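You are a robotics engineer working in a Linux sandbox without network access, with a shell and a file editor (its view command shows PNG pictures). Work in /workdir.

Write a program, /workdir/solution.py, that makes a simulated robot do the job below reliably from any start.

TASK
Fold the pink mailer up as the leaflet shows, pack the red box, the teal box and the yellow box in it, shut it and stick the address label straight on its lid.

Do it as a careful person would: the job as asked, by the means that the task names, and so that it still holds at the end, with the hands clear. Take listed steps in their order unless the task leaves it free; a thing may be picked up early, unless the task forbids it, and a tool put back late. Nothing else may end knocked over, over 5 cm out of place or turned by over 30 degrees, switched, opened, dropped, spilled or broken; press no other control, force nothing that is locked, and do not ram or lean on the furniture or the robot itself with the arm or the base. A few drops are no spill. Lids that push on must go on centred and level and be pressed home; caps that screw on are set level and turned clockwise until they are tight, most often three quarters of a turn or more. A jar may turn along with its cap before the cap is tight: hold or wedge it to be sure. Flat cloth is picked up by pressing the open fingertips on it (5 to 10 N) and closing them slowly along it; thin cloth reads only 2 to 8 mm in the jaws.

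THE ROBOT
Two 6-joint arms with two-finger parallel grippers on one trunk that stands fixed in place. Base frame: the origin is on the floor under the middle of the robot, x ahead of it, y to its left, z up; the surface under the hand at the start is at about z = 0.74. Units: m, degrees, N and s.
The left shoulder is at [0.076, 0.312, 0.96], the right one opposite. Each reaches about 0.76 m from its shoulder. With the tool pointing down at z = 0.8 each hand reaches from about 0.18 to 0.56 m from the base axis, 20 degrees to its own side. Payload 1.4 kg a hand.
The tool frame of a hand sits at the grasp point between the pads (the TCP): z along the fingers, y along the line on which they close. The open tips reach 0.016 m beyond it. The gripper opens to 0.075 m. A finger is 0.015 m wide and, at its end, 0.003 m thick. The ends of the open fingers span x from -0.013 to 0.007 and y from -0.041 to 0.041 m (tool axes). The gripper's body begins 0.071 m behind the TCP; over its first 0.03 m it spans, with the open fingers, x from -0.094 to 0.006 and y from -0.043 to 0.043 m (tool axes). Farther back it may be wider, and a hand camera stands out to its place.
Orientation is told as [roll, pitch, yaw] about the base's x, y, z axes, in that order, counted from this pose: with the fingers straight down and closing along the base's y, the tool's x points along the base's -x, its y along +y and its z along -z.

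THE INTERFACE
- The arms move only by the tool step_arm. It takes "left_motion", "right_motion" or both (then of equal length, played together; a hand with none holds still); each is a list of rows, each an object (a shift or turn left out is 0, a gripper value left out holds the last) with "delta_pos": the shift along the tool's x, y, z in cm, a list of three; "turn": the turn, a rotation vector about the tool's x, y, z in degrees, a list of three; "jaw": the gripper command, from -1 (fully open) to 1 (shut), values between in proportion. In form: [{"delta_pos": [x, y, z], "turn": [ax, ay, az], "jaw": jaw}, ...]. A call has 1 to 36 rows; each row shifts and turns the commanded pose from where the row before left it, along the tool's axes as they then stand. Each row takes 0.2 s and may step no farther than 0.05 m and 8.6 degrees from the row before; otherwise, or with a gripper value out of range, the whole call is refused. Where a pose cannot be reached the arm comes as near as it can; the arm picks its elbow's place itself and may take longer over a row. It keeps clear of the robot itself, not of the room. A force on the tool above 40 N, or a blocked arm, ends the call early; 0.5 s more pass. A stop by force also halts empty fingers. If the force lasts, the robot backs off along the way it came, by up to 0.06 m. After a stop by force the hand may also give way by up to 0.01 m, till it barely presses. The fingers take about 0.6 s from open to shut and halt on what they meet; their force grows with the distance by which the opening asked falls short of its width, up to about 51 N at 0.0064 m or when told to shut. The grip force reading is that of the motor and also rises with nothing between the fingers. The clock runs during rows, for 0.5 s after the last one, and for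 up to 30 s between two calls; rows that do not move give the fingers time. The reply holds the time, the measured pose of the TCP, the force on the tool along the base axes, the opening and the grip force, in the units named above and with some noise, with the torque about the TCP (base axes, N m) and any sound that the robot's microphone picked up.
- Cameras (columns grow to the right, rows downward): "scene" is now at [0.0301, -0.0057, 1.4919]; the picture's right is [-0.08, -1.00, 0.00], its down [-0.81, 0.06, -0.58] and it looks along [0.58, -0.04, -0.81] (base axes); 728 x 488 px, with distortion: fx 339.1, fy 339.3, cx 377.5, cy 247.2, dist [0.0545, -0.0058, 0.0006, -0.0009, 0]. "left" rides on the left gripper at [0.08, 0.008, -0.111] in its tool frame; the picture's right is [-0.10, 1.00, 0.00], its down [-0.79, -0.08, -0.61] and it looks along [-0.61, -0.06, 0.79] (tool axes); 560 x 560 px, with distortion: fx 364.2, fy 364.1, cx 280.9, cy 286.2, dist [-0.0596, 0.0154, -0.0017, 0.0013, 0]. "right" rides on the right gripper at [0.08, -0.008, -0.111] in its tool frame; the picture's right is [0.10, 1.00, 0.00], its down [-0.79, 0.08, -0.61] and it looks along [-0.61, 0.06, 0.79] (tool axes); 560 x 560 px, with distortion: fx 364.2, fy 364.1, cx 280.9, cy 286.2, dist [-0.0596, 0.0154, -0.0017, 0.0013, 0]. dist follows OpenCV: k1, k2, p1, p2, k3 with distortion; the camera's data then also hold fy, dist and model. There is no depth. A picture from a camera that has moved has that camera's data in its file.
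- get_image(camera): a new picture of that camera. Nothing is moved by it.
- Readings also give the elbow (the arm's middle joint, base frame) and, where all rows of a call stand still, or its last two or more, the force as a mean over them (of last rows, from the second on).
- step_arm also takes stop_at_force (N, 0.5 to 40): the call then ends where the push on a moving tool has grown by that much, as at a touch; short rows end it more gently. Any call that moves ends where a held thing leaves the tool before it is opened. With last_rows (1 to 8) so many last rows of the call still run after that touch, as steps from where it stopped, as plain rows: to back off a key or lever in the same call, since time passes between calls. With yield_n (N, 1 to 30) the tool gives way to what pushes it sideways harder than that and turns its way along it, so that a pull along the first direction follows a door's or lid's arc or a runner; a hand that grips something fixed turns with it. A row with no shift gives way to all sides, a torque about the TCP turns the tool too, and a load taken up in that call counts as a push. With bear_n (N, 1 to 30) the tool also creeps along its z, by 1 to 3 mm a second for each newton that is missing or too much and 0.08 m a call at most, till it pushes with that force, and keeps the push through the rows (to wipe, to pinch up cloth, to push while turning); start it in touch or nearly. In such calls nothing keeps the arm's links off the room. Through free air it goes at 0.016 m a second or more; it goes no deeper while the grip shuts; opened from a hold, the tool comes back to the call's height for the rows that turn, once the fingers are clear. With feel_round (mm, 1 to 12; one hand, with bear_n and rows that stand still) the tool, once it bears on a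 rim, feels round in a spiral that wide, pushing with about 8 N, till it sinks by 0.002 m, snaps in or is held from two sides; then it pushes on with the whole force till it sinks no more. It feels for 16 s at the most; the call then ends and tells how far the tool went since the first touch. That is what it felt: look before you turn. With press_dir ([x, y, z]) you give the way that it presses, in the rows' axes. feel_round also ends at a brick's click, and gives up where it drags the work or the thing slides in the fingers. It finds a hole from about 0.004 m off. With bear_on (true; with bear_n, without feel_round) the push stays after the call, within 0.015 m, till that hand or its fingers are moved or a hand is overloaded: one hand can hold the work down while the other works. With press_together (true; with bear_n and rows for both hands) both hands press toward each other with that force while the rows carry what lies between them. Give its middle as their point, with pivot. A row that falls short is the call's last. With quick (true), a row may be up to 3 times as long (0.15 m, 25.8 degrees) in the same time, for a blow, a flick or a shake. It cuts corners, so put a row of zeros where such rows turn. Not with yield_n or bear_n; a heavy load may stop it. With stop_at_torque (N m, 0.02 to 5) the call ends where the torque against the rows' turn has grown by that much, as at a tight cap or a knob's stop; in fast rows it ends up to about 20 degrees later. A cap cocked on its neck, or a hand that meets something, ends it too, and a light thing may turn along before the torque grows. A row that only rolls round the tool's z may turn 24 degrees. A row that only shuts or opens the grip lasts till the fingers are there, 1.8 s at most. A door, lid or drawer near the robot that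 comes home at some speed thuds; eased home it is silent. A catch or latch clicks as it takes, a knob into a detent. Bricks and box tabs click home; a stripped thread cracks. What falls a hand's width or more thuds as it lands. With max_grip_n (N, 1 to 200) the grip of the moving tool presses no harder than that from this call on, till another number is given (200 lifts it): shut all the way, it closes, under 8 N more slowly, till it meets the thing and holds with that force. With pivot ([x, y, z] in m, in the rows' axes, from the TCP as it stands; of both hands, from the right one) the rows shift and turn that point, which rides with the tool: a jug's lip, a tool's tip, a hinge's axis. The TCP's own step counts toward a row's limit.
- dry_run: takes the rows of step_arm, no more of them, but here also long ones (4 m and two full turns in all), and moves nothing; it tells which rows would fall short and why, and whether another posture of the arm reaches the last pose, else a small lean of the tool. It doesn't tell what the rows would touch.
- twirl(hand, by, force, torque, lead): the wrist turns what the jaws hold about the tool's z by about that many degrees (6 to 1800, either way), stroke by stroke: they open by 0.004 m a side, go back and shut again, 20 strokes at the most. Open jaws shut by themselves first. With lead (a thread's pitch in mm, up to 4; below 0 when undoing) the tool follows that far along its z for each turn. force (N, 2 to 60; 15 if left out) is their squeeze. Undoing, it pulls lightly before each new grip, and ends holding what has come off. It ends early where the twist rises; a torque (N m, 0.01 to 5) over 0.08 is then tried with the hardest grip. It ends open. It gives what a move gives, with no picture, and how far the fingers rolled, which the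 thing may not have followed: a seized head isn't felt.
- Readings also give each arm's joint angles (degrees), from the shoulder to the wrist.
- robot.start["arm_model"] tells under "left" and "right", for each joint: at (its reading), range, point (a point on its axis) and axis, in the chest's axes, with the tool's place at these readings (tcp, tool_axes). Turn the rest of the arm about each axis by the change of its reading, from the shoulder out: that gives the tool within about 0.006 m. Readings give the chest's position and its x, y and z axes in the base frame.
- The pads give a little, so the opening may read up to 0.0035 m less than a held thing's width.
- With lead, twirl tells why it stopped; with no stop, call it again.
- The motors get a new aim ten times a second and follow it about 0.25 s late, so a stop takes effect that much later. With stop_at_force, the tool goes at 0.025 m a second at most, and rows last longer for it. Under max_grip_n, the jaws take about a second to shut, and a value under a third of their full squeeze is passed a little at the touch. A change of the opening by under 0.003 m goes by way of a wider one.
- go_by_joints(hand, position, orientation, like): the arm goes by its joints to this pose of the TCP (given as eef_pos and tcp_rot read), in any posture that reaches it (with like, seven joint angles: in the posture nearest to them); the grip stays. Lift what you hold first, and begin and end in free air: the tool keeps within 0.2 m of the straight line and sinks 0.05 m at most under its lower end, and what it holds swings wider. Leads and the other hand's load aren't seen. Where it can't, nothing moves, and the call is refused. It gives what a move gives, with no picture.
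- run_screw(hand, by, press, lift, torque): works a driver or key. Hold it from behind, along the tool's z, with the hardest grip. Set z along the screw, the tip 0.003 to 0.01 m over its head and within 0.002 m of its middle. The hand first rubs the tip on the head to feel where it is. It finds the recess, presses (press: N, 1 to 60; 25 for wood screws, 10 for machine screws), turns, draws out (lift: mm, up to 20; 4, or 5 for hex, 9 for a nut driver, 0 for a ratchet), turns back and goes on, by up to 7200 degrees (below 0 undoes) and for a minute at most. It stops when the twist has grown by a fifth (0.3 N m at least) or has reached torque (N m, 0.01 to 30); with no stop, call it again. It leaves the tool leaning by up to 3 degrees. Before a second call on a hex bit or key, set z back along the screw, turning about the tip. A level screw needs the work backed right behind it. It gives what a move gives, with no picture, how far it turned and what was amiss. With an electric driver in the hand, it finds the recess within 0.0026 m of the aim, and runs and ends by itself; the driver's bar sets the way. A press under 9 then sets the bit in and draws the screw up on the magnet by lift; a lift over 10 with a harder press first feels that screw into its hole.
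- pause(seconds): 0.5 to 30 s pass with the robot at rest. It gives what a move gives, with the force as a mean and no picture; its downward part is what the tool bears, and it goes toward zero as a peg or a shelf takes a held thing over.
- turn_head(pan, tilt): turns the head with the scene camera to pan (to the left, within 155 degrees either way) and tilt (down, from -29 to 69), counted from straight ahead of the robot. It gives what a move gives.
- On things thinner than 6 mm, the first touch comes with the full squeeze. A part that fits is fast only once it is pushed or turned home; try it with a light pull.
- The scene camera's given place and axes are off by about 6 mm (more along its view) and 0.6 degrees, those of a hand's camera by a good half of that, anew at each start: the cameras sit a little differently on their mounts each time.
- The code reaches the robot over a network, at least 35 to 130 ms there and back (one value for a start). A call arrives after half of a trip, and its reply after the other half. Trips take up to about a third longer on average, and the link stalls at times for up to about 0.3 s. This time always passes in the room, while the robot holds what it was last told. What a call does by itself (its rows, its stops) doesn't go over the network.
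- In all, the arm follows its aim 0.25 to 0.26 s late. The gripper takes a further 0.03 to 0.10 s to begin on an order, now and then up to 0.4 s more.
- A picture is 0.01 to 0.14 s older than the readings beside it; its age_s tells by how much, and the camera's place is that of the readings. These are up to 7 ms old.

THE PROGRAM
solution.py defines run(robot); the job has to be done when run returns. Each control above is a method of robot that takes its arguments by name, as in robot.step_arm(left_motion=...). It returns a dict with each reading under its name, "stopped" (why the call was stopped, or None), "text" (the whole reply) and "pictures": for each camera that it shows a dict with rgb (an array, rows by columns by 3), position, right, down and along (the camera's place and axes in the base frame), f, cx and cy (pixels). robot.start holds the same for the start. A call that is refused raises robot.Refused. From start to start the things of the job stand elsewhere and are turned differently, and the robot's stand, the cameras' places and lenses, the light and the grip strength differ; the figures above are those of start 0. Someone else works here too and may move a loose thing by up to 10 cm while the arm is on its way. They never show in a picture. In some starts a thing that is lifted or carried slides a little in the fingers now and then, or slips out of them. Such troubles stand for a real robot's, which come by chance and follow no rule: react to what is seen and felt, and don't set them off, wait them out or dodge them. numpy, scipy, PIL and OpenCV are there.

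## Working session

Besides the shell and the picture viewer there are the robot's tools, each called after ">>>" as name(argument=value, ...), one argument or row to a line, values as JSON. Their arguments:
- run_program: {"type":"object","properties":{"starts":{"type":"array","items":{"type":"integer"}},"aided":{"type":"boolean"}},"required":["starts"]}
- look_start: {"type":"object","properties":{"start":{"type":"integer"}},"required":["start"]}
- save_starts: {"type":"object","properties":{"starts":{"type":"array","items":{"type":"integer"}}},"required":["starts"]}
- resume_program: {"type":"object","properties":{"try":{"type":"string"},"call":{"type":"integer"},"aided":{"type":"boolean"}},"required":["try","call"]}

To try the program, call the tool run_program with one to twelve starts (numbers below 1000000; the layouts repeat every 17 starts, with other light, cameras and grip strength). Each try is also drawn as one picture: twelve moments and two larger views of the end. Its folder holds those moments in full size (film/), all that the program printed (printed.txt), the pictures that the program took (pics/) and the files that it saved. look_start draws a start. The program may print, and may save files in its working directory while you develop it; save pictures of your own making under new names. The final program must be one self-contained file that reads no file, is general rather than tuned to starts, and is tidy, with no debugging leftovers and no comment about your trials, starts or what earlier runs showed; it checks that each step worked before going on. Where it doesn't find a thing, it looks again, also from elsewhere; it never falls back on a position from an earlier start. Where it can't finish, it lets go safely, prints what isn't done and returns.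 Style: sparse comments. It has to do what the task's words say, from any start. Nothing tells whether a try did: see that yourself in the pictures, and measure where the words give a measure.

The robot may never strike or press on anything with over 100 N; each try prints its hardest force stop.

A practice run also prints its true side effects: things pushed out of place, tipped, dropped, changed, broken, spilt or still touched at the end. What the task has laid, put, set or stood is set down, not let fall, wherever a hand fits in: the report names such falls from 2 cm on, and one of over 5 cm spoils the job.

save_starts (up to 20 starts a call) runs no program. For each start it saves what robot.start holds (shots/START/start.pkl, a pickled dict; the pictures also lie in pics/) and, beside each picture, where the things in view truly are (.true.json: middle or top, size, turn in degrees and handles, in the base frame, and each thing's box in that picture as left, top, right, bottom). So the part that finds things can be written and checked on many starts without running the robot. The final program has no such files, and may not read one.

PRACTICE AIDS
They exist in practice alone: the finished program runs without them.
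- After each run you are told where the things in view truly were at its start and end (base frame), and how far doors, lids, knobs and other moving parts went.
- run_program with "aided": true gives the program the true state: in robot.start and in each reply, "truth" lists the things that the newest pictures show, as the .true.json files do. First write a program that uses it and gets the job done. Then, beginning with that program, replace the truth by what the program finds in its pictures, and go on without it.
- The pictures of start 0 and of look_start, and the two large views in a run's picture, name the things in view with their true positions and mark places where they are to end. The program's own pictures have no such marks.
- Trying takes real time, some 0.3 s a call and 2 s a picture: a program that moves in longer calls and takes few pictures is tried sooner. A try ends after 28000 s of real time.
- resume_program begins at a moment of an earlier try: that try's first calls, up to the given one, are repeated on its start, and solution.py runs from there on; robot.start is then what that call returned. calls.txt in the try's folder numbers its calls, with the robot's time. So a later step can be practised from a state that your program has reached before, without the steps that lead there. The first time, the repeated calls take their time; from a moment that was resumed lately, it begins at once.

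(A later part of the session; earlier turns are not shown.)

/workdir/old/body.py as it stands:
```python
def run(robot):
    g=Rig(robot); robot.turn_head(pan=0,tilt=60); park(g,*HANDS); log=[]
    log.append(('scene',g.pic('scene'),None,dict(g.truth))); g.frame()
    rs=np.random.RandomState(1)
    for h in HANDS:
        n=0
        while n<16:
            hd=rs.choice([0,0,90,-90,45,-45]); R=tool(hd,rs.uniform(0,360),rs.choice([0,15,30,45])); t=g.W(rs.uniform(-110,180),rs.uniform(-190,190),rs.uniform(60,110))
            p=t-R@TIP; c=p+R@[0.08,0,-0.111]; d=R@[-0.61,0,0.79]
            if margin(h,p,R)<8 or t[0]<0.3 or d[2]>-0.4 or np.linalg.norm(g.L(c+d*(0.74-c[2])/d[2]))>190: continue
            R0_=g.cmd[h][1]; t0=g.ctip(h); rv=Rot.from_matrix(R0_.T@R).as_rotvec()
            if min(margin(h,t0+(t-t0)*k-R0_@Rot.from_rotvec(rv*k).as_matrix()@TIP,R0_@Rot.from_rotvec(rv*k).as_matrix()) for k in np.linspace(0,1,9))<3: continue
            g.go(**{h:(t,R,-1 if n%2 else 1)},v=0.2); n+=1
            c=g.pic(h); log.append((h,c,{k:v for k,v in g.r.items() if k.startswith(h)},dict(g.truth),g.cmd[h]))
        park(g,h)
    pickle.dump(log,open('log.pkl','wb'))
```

```bash
cd /workdir && ls && wc -l src/*.py dbg.py body.py && cat mk && cat body.py && cat src/a_kin.py src/b_model.py
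```

```text
body.py
body_main.py
crop.py
dbg.py
dry.py
fake.py
geo.py
kin.py
lib0.py
lib1.py
lib2.py
mail.py
mk
old
pics
plan.py
runs
sheet.py
shots
show.py
solution.py
src
start0
state.pkl
t.py
tmp
tv.py
vis.py
  131 src/a_kin.py
   67 src/b_model.py
  159 src/c_vis.py
  170 src/d_rig.py
   70 src/e_cal.py
  119 src/f_plan.py
  110 src/g_move.py
  138 src/h_fold.py
   59 dbg.py
    5 body.py
 1028 total
#!/bin/sh
cd /workdir; cat src/*.py dbg.py body.py > solution.py
if [ -n "$1" ]; then python3 -c "
import glob;print('STATE=',open(glob.glob('runs/$1*/state.pkl')[0],'rb').read())" >> solution.py; fi; python3 -m pyflakes solution.py 2>/dev/null | head; python3 -c "import ast;ast.parse(open('solution.py').read())"; date +%T
def prepare(rig):
    rig.call('turn_head', pan=0, tilt=60); rig.park(*rig.arms); find_blank(rig)
    for arm in rig.arms: calibrate(rig, arm)

def run(robot): stages(robot, prepare, front_wall, back_wall)
from itertools import product, zip_longest

import cv2
import numpy as np
from scipy.optimize import least_squares
from scipy.spatial.transform import Rotation as Rot

TABLE = 0.74
X, Y, Z = np.eye(3)
DOWN = np.diag([-1.0, 1.0, -1.0])
TIP = np.array([0.0, 0.0, 0.016])
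WRIST = np.array([0.044, 0.0, 0.1662])
UPPER, FORE, KNEE, LINK = 0.264, np.hypot(0.245, 0.06), np.arctan2(0.06, 0.245), 0.0741
LOW = np.array([-148, -88, 2, -88, 2, -118.0])
HIGH = np.array([173, 118, 175, 88, 178, 118.0])
STIFF = np.array([80, 80, 80, 10, 10, 10.0])
LAG = np.array([0.23, 0.85, 0.6, 0.52, 0.53, 0.47])
# errors of an arm: joint zeros, shift, sag, tilt of its foot, shift and turn of its camera
ARM_ERROR = np.array([2.5] * 6 + [0.02] * 3 + [0.6] * 3 + [0.6] * 2 + [0.004] * 3 + [0.4] * 3)


class Trouble(Exception):
    pass


def turn(axis, deg=1.0):
    return cv2.Rodrigues(np.array(axis, float) * np.radians(deg))[0]


def turn_of(R):
    return Rot.from_matrix(R).as_rotvec(degrees=True)


def unit(deg):
    a = np.radians(deg)
    return np.stack([np.cos(a), np.sin(a), 0 * a], -1)


def bearing(v):
    return np.degrees(np.arctan2(v[..., 1], v[..., 0]))


def dot(a, b):
    return (a * b).sum(-1)


def wrap(deg):
    return (deg + 180) % 360 - 180


def norm(v):
    return np.linalg.norm(v, axis=-1)


def tool(heading, lean_x=0.0, lean_y=0.0):
    """Fingers down, heel of the hand towards `heading`, then the wrist leant towards x and y."""
    return turn([-lean_y, lean_x, 0]) @ turn(Z, heading) @ DOWN


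def shoulder(side):
    return np.array([0.06, 0.3 * side, 0.96])


def chain(side, q):
    """Pose of the TCP and the places of the joints (side: 1 left, -1 right)."""
    a, b, c, d, e, f = np.radians(q)
    u = unit(-side * q[0])
    n = np.array([-u[1], u[0], 0.0])
    fore = b + c - np.pi / 2
    pitch = fore + d
    joints = [shoulder(side) + 0.02 * u]
    for length, slope in ((UPPER, b - np.pi / 2), (FORE, fore - KNEE), (LINK, pitch)):
        joints.append(joints[-1] + length * (np.cos(slope) * u - np.sin(slope) * Z))
    back = -np.sin(pitch) * u - np.cos(pitch) * Z
    z = np.sin(e) * (np.cos(pitch) * u - np.sin(pitch) * Z) - side * np.cos(e) * n
    x = np.cos(f) * back - side * np.sin(f) * np.cross(z, back)
    R = np.array([x, np.cross(z, x), z]).T
    return joints[3] + R @ WRIST, R, np.array(joints)


def solve(side, p, R):
    """Joint angles for poses of the TCP, and the mm by which the arm could stretch farther."""
    w = p - R @ WRIST - shoulder(side)
    a = bearing(w)
    u = unit(a)
    x, z = R[..., 0], R[..., 2]
    swing = np.arcsin(np.clip(dot(z, unit(a + 90)), -1, 1))
    pitch = np.arctan2(-z[..., 2], dot(z, u))
    r, h = dot(w, u) - 0.02 - LINK * np.cos(pitch), w[..., 2] + LINK * np.sin(pitch)
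    d = np.hypot(r, h)
    b = np.pi / 2 - np.arctan2(h, r) - np.arccos(np.clip((UPPER ** 2 + d * d - FORE ** 2) / (2 * UPPER * d), -1, 1))
    fore = KNEE - np.arctan2(h - UPPER * np.cos(b), r - UPPER * np.sin(b))
    back = -np.sin(pitch)[..., None] * u - np.cos(pitch)[..., None] * Z
    roll = np.arctan2(dot(x, np.cross(z, back)), dot(x, back))
    q = np.stack([np.radians(-side * a), b, np.pi / 2 + fore - b, pitch - fore, np.pi / 2 + side * swing, -side * roll], -1)
    return np.degrees(q), (UPPER + FORE - 0.012 - d) * 1000


def sag(side, q, error):
    joints = chain(side, q)[2]
    return error[:6] + np.r_[0, error[9:12] * ((joints[3] - joints[:3]) @ unit(-side * q[0])) / 0.3, 0, 0]


def true_pose(side, q, error):
    p, R, _ = chain(side, q + sag(side, q, error))
    tilt = turn([*error[12:14], 0])
    return shoulder(side) + tilt @ (p - shoulder(side)) + error[6:9], tilt @ R


def true_joints(side, p, R, error):
    tilt = turn([*error[12:14], 0]).T
    q = solve(side, shoulder(side) + tilt @ (p - error[6:9] - shoulder(side)), tilt @ R)[0]
    return q - sag(side, q, error)


def corners(xs, ys, zs):
    return np.array([[x, y, z] for x in xs for y in ys for z in zs], float)


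def rod(a, b, r):
    return np.vstack([p + r * np.vstack([np.eye(3), -np.eye(3), corners(*[(-0.58, 0.58)] * 3)]) for p in (a, b)])


def hand_parts(width):
    """Convex pieces in the tool frame: finger ends, finger roots, body, then motor and camera."""
    profile = [(0.0, 0.007, 0.0025), (0.026, 0.028, 0.006), (0.045, 0.052, 0.014), (0.064, 0.094, 0.022), (0.087, 0.094, 0.022)]
    parts = [np.vstack([corners((-x, 0.007), (s * width / 2, s * (width / 2 + t)), (0.016 - h,)) for h, x, t in piece])
             for piece in (profile[:2], profile[1:3], profile[2:]) for s in (1, -1)]
    return parts + [corners((-0.094, 0.006), (-0.043, 0.043), (-0.071, -0.101)),
                    rod([-0.044, 0, -0.11], [-0.044, 0, -0.17], 0.032),
                    rod([0.087, 0, -0.12], [0.087, 0, -0.122], 0.02), rod([0.08, 0, -0.125], [-0.02, 0, -0.125], 0.007)]


def rect(u0, u1, v0, v1):
    return [(u0, v0), (u1, v0), (u1, v1), (u0, v1)]


def mirrored(half):
    return half + [(u, -v) for u, v in half[::-1]]


def blank():
    """name: parent, a point of the crease, its direction, outline; mm, u towards the lid, v to the left."""
    panels = {
        'base': (None, (0, 0), (0, 1), rect(-56, 56, -90.7, 90.7)),
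        'front': ('base', (-56, 0), (0, 1), mirrored([(-56, 88.5), (-117.5, 88.5), (-117.5, 10), (-110, 7), (-107, 1)])),
        'back': ('base', (56, 0), (0, -1), rect(56, 118, -88.5, 88.5)),
        'lid': ('back', (118, 0), (0, -1), rect(118, 227.3, -82.7, 82.7)),
        'flap': ('lid', (227.3, 0), (0, -1), mirrored([(227.3, 78), (265, 78), (274, 75.5), (281, 69), (283.5, 60)]))}
    ear = [(57.5, 88.5), (115.5, 88.5), (115.5, 108), (111, 120), (100, 138.6), (57.5, 138.6)]
    wing = [(120, 82.7), (222, 82.7), (203, 136), (165, 136), (149, 126), (136, 113.5), (124.5, 99)]
    for n, s in (('L', 1), ('R', -1)):
        for name, parent, v, shape in (
                ('front ear', 'front', 88.5, [(-u, v) for u, v in ear]), ('back ear', 'back', 88.5, ear),
                ('outer', 'base', 90.7, rect(-57, 57, 90.7, 152.3)), ('top', n + 'outer', 152.3, rect(-54, 54, 152.3, 157)),
                ('inner', n + 'top', 157, [(-53.6, 157), (53.6, 157), (50.8, 217), (-50.8, 217)]), ('wing', 'lid', 82.7, wing)):
            panels[n + name] = (parent, (0, s * v), (s, 0), [(u, s * w) for u, w in shape])
    return panels


PANELS = blank()
NAMES = list(PANELS)


def rim_samples():
    out = []
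    for i, (_, _, _, shape) in enumerate(PANELS.values()):
        shape = np.array(shape, float)
        for a, b in zip(shape, np.roll(shape, -1, 0)):
            n = int(norm(b - a) / 5)
            out += [[i, *(a + (b - a) * (k + 0.5) / n), 0, *((b - a) / norm(b - a)), 0] for k in range(n)]
    out = np.array(out)
    return out[:, 0].astype(int), out[:, 1:4] / 1000, out[:, 4:]


RIM_PANEL, RIM, RIM_DIR = rim_samples()


def frames(state):
    """Pose of each panel; state holds x, y, a (the way to the lid) and the angles of the creases."""
    out = {'base': (turn(Z, state['a']), np.array([state['x'], state['y'], TABLE + 0.0008]))}
    for name in NAMES[1:]:
        parent, at, axis, _ = PANELS[name]
        R, t = out[parent]
        if state.get(name):
            Q, at = turn([*axis, 0], state[name]), np.array([*at, 0]) / 1000
            R, t = R @ Q, t + R @ (at - Q @ at)
        out[name] = (R, t)
    return out


def outlines(state):
    return [np.array(PANELS[name][3]) / 1000 @ R[:, :2].T + t for name, (R, t) in frames(state).items()]


def rim(state):
    R, t = (np.array(x)[RIM_PANEL] for x in zip(*frames(state).values()))
    return np.einsum('nij,nj->ni', R, RIM) + t, np.einsum('nij,nj->ni', R, RIM_DIR)
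```

```bash
cd /workdir && cat src/d_rig.py src/e_cal.py dbg.py
```

```text
OPEN, SHUT = 0.075, 0.0


class Arm:
    """Turns true poses of a point of the hand into rows, allowing for the arm's errors and its joints' friction."""

    def __init__(self, name, reply):
        self.name, self.side = name, 1 if name == 'left' else -1
        self.error, self.lag, self.bias, self.point = np.zeros(20), LAG.copy(), np.zeros(6), TIP
        self.read(reply)
        self.opening = self.width
        self.sync()

    def read(self, reply):
        self.raw = np.array(reply[self.name + '_eef_pos']), Rot.from_euler('xyz', reply[self.name + '_tcp_rot'], degrees=True).as_matrix() @ DOWN
        self.q = solve(self.side, *self.raw)[0]
        self.width = reply[self.name + '_grip_width']
        self.force = np.array(reply[self.name + '_wrist_force'])

    def sync(self):
        self.sent, self.want, self.lead, self.push = self.raw, self.q, np.zeros(6), np.zeros(3)

    def learn(self):
        self.bias = np.clip(self.bias + self.q - self.want, -3, 3)
        self.want = self.q

    def pose(self, q=None):
        p, R = true_pose(self.side, self.q if q is None else q, self.error)
        return p + R @ self.point, R

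    def aim(self):
        return self.pose(self.want)

    def room(self, tip, R):
        """Degrees (or mm of stretch) by which the arm stays within its range at these poses of its tip."""
        q, stretch = solve(self.side, tip - R @ TIP - self.error[6:9], R)
        q = q - self.error[:6]
        return np.minimum(np.minimum(q - LOW, HIGH - q).min(-1), stretch + 5)

    def steps(self, path, speed, spin):
        """path: (place, axes, opening, push in N), None for what stays; gives the same for each row."""
        last, out = (*self.aim(), self.opening, self.push), []
        for point in path:
            p0, R0, w0, f0 = last
            p, R, w, f = last = [old if new is None else new for old, new in zip_longest(last, point)]
            by = turn_of(R0.T @ R)
            n = int(max(1, np.ceil(max(norm(p - p0) / speed, norm(by) / spin, norm((f - f0) * [4, 4, 1]) / 50) / 0.2 - 1e-3)))
            out += [(p0 + (p - p0) * k, R0 @ turn(by, k), w0 + (w - w0) * k, f0 + (f - f0) * k) for k in np.arange(1, n + 1) / n]
        return out

    def give(self, q, push):
        if not push.any():
            return 0
        lever = np.array([self.pose(q + d)[0] for d in 0.1 * np.eye(6)]) - self.pose(q)[0]
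        return np.degrees(lever / np.radians(0.1) @ push / STIFF)

    def row(self, p, R, opening, push):
        q = np.clip(true_joints(self.side, p - R @ self.point, R, self.error), LOW + 1, HIGH - 1)
        self.lead = np.clip(self.lead + (q - self.want) / 0.1, -1, 1)
        self.want, self.opening, self.push = q, opening, push
        p, R, _ = chain(self.side, np.clip(q + self.give(q, push) + self.lead * self.lag - self.bias, LOW + 0.5, HIGH - 0.5))
        p0, R0 = self.sent
        shift, by = R0.T @ (p - p0), turn_of(R0.T @ R)
        k = 1 / max(1, norm(shift) / 0.0495, norm(by) / 8.5)
        self.sent = p0 + R0 @ shift * k, R0 @ turn(by, k)
        return {'delta_pos': (shift * k * 100).tolist(), 'turn': (by * k).tolist(), 'jaw': float(np.clip(1 - 2 * opening / OPEN, -1, 1))}

    def parts(self):
        p, R = true_pose(self.side, self.q, self.error)
        j = chain(self.side, self.q)[2]
        return [P @ R.T + p for P in hand_parts(self.width)] + [rod(j[2], j[3], 0.045), rod(j[1] + 0.05 * Z, j[2], 0.042), rod(j[0], j[1], 0.055)]

    def camera(self, q, mount, error):
        p, R = true_pose(self.side, q, error)
        return p + R @ (mount[0] + error[14:17]), R @ turn(error[17:]) @ mount[1]


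class Rig:
    def __init__(self, robot):
        self.robot = robot
        self.left, self.right = self.arms = Arm('left', robot.start), Arm('right', robot.start)
        self.scene_error = np.zeros(6)
        self.mailer = {'x': 0.4, 'y': -0.1, 'a': 0.0}

    def call(self, name, **args):
        reply = getattr(self.robot, name)(**args)
        for arm in self.arms if name != 'get_image' else ():
            arm.read(reply)
        return reply

    def other(self, arm):
        return self.left if arm is self.right else self.right

    def move(self, paths, speed=0.15, spin=30, wait=0, free=False, point=TIP, **options):
        """paths: arm -> path. With free, the hands end touching nothing, and what they miss their aim by is learnt."""
        for arm in paths:
            arm.point = point
        steps = {arm: arm.steps(path, speed, spin) for arm, path in paths.items()}
        count = max(map(len, steps.values())) + wait
        for first in range(0, count, 36):
            rows = {arm.name + '_motion': [arm.row(*s[min(k, len(s) - 1)]) for k in range(first, min(first + 36, count))] for arm, s in steps.items()}
            reply = self.call('step_arm', **rows, **options)
            cut = [arm for arm in steps if reply['stopped'] or arm.name + ' hand out of reach' in reply['text']]
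            for arm in cut:
                arm.sync()
            if cut:
                return False
        for arm in steps if free else ():
            arm.learn()
        return True

    def view(self, arm=None):
        name = arm.name if arm else 'scene'
        view = View(self.call('get_image', camera=name)['pictures'][name])
        if arm:
            p, R = arm.raw
            view.mount = R.T @ (view.p - p), R.T @ view.R
            view.p, view.R = arm.camera(arm.q, view.mount, arm.error)
            view.pivot = arm.pose()[0] - view.p
            view.hide(arm.parts()[:7] + self.other(arm).parts())
        else:
            view.p, view.R = view.moved(self.scene_error)
            view.hide(self.left.parts() + self.right.parts())
        return view

    def park(self, *arms):
        paths = {}
        for arm in arms:
            arm.point = TIP
            p = arm.aim()[0]
            home = np.array([0.23, 0.33, 0.96] if arm is self.left else [0.2, -0.47, 0.96])
            if norm(p - home) > 0.02:
                paths[arm] = [(np.array([*p[:2], max(p[2], 0.85)]),), (home, tool(-25 if arm is self.right else 0))]
        if paths:
            self.move(paths, speed=0.2, spin=38, free=True)


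class Frame:
    """One hand at a point of the mailer. Places are in mm; x is turned by `way`, y is mirrored if `flip` is -1."""

    def __init__(self, rig, arm, u=0, v=0, way=0, flip=1):
        self.rig, self.arm, self.flip = rig, arm, flip
        self.at, self.way = np.array([u, v, 0]) / 1000, turn(Z, way)
        self.mirror = np.array([1, flip, 1])

    def pose(self, m=None):
        m = m or self.rig.mailer
        Q = turn(Z, m['a'])
        return np.array([m['x'], m['y'], TABLE]) + Q @ self.at, Q @ self.way

    def path(self, points, m=None):
        """points: (x, y, z[, (heading, lean_x, lean_y)[, opening[, push]]]), None for what stays."""
        origin, axes = self.pose(m)
        out = []
        for x, y, z, hand, opening, push in ((*p, None, None, None)[:6] for p in points):
            R = hand and axes @ tool(self.flip * hand[0], hand[1], self.flip * hand[2])
            out.append((origin + axes @ (self.mirror * [x, y, z]) / 1000, R, opening, push and axes @ (self.mirror * push)))
        return out

    def local(self, p):
        origin, axes = self.pose()
        return (p - origin) @ axes * self.mirror * 1000

    def tip(self):
        return self.local(self.arm.pose()[0])

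    def go(self, *points, **options):
        return self.rig.move({self.arm: self.path(points)}, **options)


FLAT = {'x': 0.02, 'y': 0.02, 'a': 5}


def find_blank(rig):
    view = rig.view()
    fit = Fit(view, locate(view, rig.mailer, range(0, 360, 6), 0.3), FLAT, (0.006, 0.5), (10, 6, 4, 4))
    if fit.share < 0.7 or fit.count < 100:
        raise Trouble('the flat mailer was not found')
    view.p, view.R = view.moved(fit.e)
    rig.mailer, rig.scene_error, rig.table = fit.state, rig.scene_error + fit.e, survey(view, fit.state)


def lookouts(rig, arm, view):
    """Varied poses from which the hand's camera sees much of the blank's outline."""
    chance = np.random.RandomState(0)
    edge = rim(rig.mailer)[0][silhouette(rig.view(), rig.mailer)[0]]
    inward = bearing(edge.mean(0) - shoulder(arm.side))
    out = []
    for heading, back, aside in ((0, 10, 0), (45, 0, 25), (85, 15, 0), (70, 40, -10), (0, 40, 15), (-70, 35, 10), (-85, 5, 0), (-45, 10, -30), (0, 5, -20)):
        R = turn(Z, inward) @ tool(heading, -back, aside)
        best = (40, None)
        for tip in chance.uniform([0.28, -0.2, 0.82], [0.52, 0.2, 0.86], (150, 3)) + [0, rig.mailer['y'], 0]:
            body = np.vstack(hand_parts(0)) @ R.T + tip - R @ TIP
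            if body[:, 0].max() > 0.6 or body[:, 0].min() < 0.2 or arm.room(tip, R) < 10 or tip[1] * arm.side < -0.2:
                continue
            view.p, view.R = tip + R @ (view.mount[0] - TIP), R @ view.mount[1]
            near = edge[((edge - view.p) @ view.R[:, 2] > 0.05) & (norm(edge - view.p) < 0.4)]
            near = near[view.open_at(view.project(near))] if len(near) else near
            if len(near) > 40:
                score = len(near) * np.linalg.svd(near - near.mean(0))[1][1] ** 0.5 * chance.uniform(1, 1.3)
                best = max(best, (score, tip), key=lambda b: b[0])
        if best[1] is not None:
            out.append((best[1], R))
    return out


def fit_arm(arm, seen):
    def misses(x):
        out = [x]
        for q, mount, pivot, p, R, weight in seen:
            mp, mR = arm.camera(q, mount, x * ARM_ERROR)
            r = weight @ np.r_[mp + mR @ pivot - p - R @ pivot, turn_of(mR @ R.T)]
            out.append(r / (1 + r @ r / 25) ** 0.4)
        return np.concatenate(out)
    return least_squares(misses, arm.error / ARM_ERROR, max_nfev=12).x * ARM_ERROR


def calibrate(rig, arm):
    """Finds the arm's errors by looking at the flat blank from several sides."""
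    seen, slips = [], []
    for tip, R in lookouts(rig, arm, rig.view(arm)):
        if not rig.move({arm: [(tip, R, SHUT)]}, speed=0.18, spin=35):
            continue
        slips.append((arm.lead, arm.q - arm.want))
        view = rig.view(arm)
        reaches = (24, 16, 10, 6, 4) if len(seen) > 2 else (64, 48, 36, 24, 16, 10, 6, 4)
        fit = Fit(view, rig.mailer, {}, (0.012, 4) if len(seen) < 3 else (0.006, 1.5), reaches)
        if fit.share > 0.7 and fit.count > 50:
            noise = np.linalg.inv(fit.info + np.diag([1e3] * 3 + [0.01] * 3)) + np.diag([0.0008] * 3 + [0.15] * 3) ** 2
            seen.append((arm.q, view.mount, view.pivot @ view.R, *view.moved(fit.e), np.linalg.inv(np.linalg.cholesky(noise))))
            arm.error = fit_arm(arm, seen)
    if len(seen) < 5:
        raise Trouble(f'the {arm.name} arm could not be calibrated')
    lead, miss = np.array(slips).transpose(1, 0, 2)
    spread = lead - lead.mean(0)
    arm.lag = arm.lag - (spread * miss).sum(0) / ((spread ** 2).sum(0) + 2)
    note('cal', arm.name, len(seen))
    rig.park(arm)


import pickle, sys
np.set_printoptions(precision=1, suppress=True, linewidth=250)
TRUTH = {}
SAVED = {}
def fmt(x):
    if isinstance(x, (float, np.floating)): return f'{x:.2f}'.rstrip('0').rstrip('.')
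    if isinstance(x, np.ndarray): return '[' + ' '.join(f'{v:.1f}'.replace('.0', '') for v in x.ravel()) + ']'
    return str(x)
def note(*a): print(*map(fmt, a))
def short(n): return ''.join(w[0] for w in n.split()).upper() if n != 'lid' else 'LID'
def angles(): return ' '.join(f"{short(n)}{t['now']:.0f}" for n, t in sorted(TRUTH.items()) if 'now' in t and abs(t['now']) > 1.5 and t['fresh'])
def mtruth():
    m = TRUTH.get('pink mailer')
    return '' if m is None else f"M{m['centre'][0]*1000:.0f},{m['centre'][1]*1000:.0f},{wrap(m['yaw']+90):.0f}" + (f"/{m['tilt']:.0f}" if m['tilt'] > 0.5 else '')
_call, _move = Rig.call, Rig.move
def call(self, name, **args):
    r = _call(self, name, **args); self.calls = getattr(self, 'calls', 0) + 1; self.clock = r.get('clock', getattr(self, 'clock', 0))
    for t in TRUTH.values(): t['fresh'] = False
    for t in r.get('truth', []): TRUTH[t['name'].replace('pink mailer ', '')] = dict(t, fresh=True)
    known = ('clock', 'left_', 'right_', 'chest', 'head pan', 'left joints allow', 'right joints allow', 'stops so far')
    x = [l[:170] for l in r.get('text', '').split('\n') if not l.startswith(known)]
    if name == 'step_arm' and x: print('   >>', x)
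    return r
def move(self, paths, speed=0.15, spin=30, tag=None, **k):
    for arm, path in paths.items():
        arm.point = k.get('point', TIP)
        m = min(arm.room(p + R @ (TIP - arm.point), R) for p, R, *_ in arm.steps(path, speed, spin))
        if m < 1: print('!! room', arm.name, round(m), tag)
    ok = _move(self, paths, speed, spin, **k)
    if tag:
        f = Frame(self, None); A = f.pose()[1]
        note(f'{tag:8s}', *[x for arm in paths for x in (arm.name[0], 'c', f.local(arm.aim()[0]).round(), 'd', (arm.pose()[0] - arm.aim()[0]) @ A * 1000, 'e', (turn_of(arm.pose()[1] @ arm.aim()[1].T) @ A).round(), 'w', round(arm.width * 1000, 1), 'F', (arm.force @ A).round())], '|', mtruth(), angles())
    return ok
_view = Rig.view
def view(self, arm=None):
    v = _view(self, arm); self.nview = getattr(self, 'nview', 0) + 1
    d = {k: x for k, x in v.__dict__.items() if k not in ('rgb', 'log', 'red', 'hidden')}
    d.update(rgb=cv2.imencode('.png', v.rgb)[1], hidden=cv2.imencode('.png', v.hidden)[1], state=dict(self.mailer), truth=dict(TRUTH), cam=arm.name if arm else 'scene', hands=[(a.pose(), a.width) for a in self.arms])
    pickle.dump(d, open(f'v{self.nview:03d}.pkl', 'wb')); return v
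Rig.call, Rig.move, Rig.view = call, move, view
def mark(rig, name):
    SAVED[rig.clock] = pickle.dumps((name, {k: v for k, v in rig.__dict__.items() if k not in ('robot', 'arms', 'left', 'right')}, [a.__dict__ for a in rig.arms]))
    pickle.dump(SAVED, open('state.pkl', 'wb')); print(f'== {name}: call {rig.calls} t {rig.clock} view {rig.nview}', mtruth(), angles())
def restore(rig):
    if 'STATE' not in globals(): return None
    st = pickle.loads(STATE); k = min(st, key=lambda t: abs(t - rig.robot.start['clock']))
    if abs(k - rig.robot.start['clock']) > 0.05: return None
    name, d, arms = pickle.loads(st[k]); rig.__dict__.update(d); SAVED.update({t: v for t, v in st.items() if t <= k})
    for a, x in zip(rig.arms, arms): a.__dict__.update(x)
    print('resumed after', name); return name
def stages(robot, *steps):
    rig = Rig(robot); done = restore(rig); names = [f.__name__ for f in steps]
    for f in steps[names.index(done) + 1 if done else 0:]:
        try: f(rig)
        except Trouble as e:
            print('TROUBLE', e); rig.view(); return
        mark(rig, f.__name__)
```

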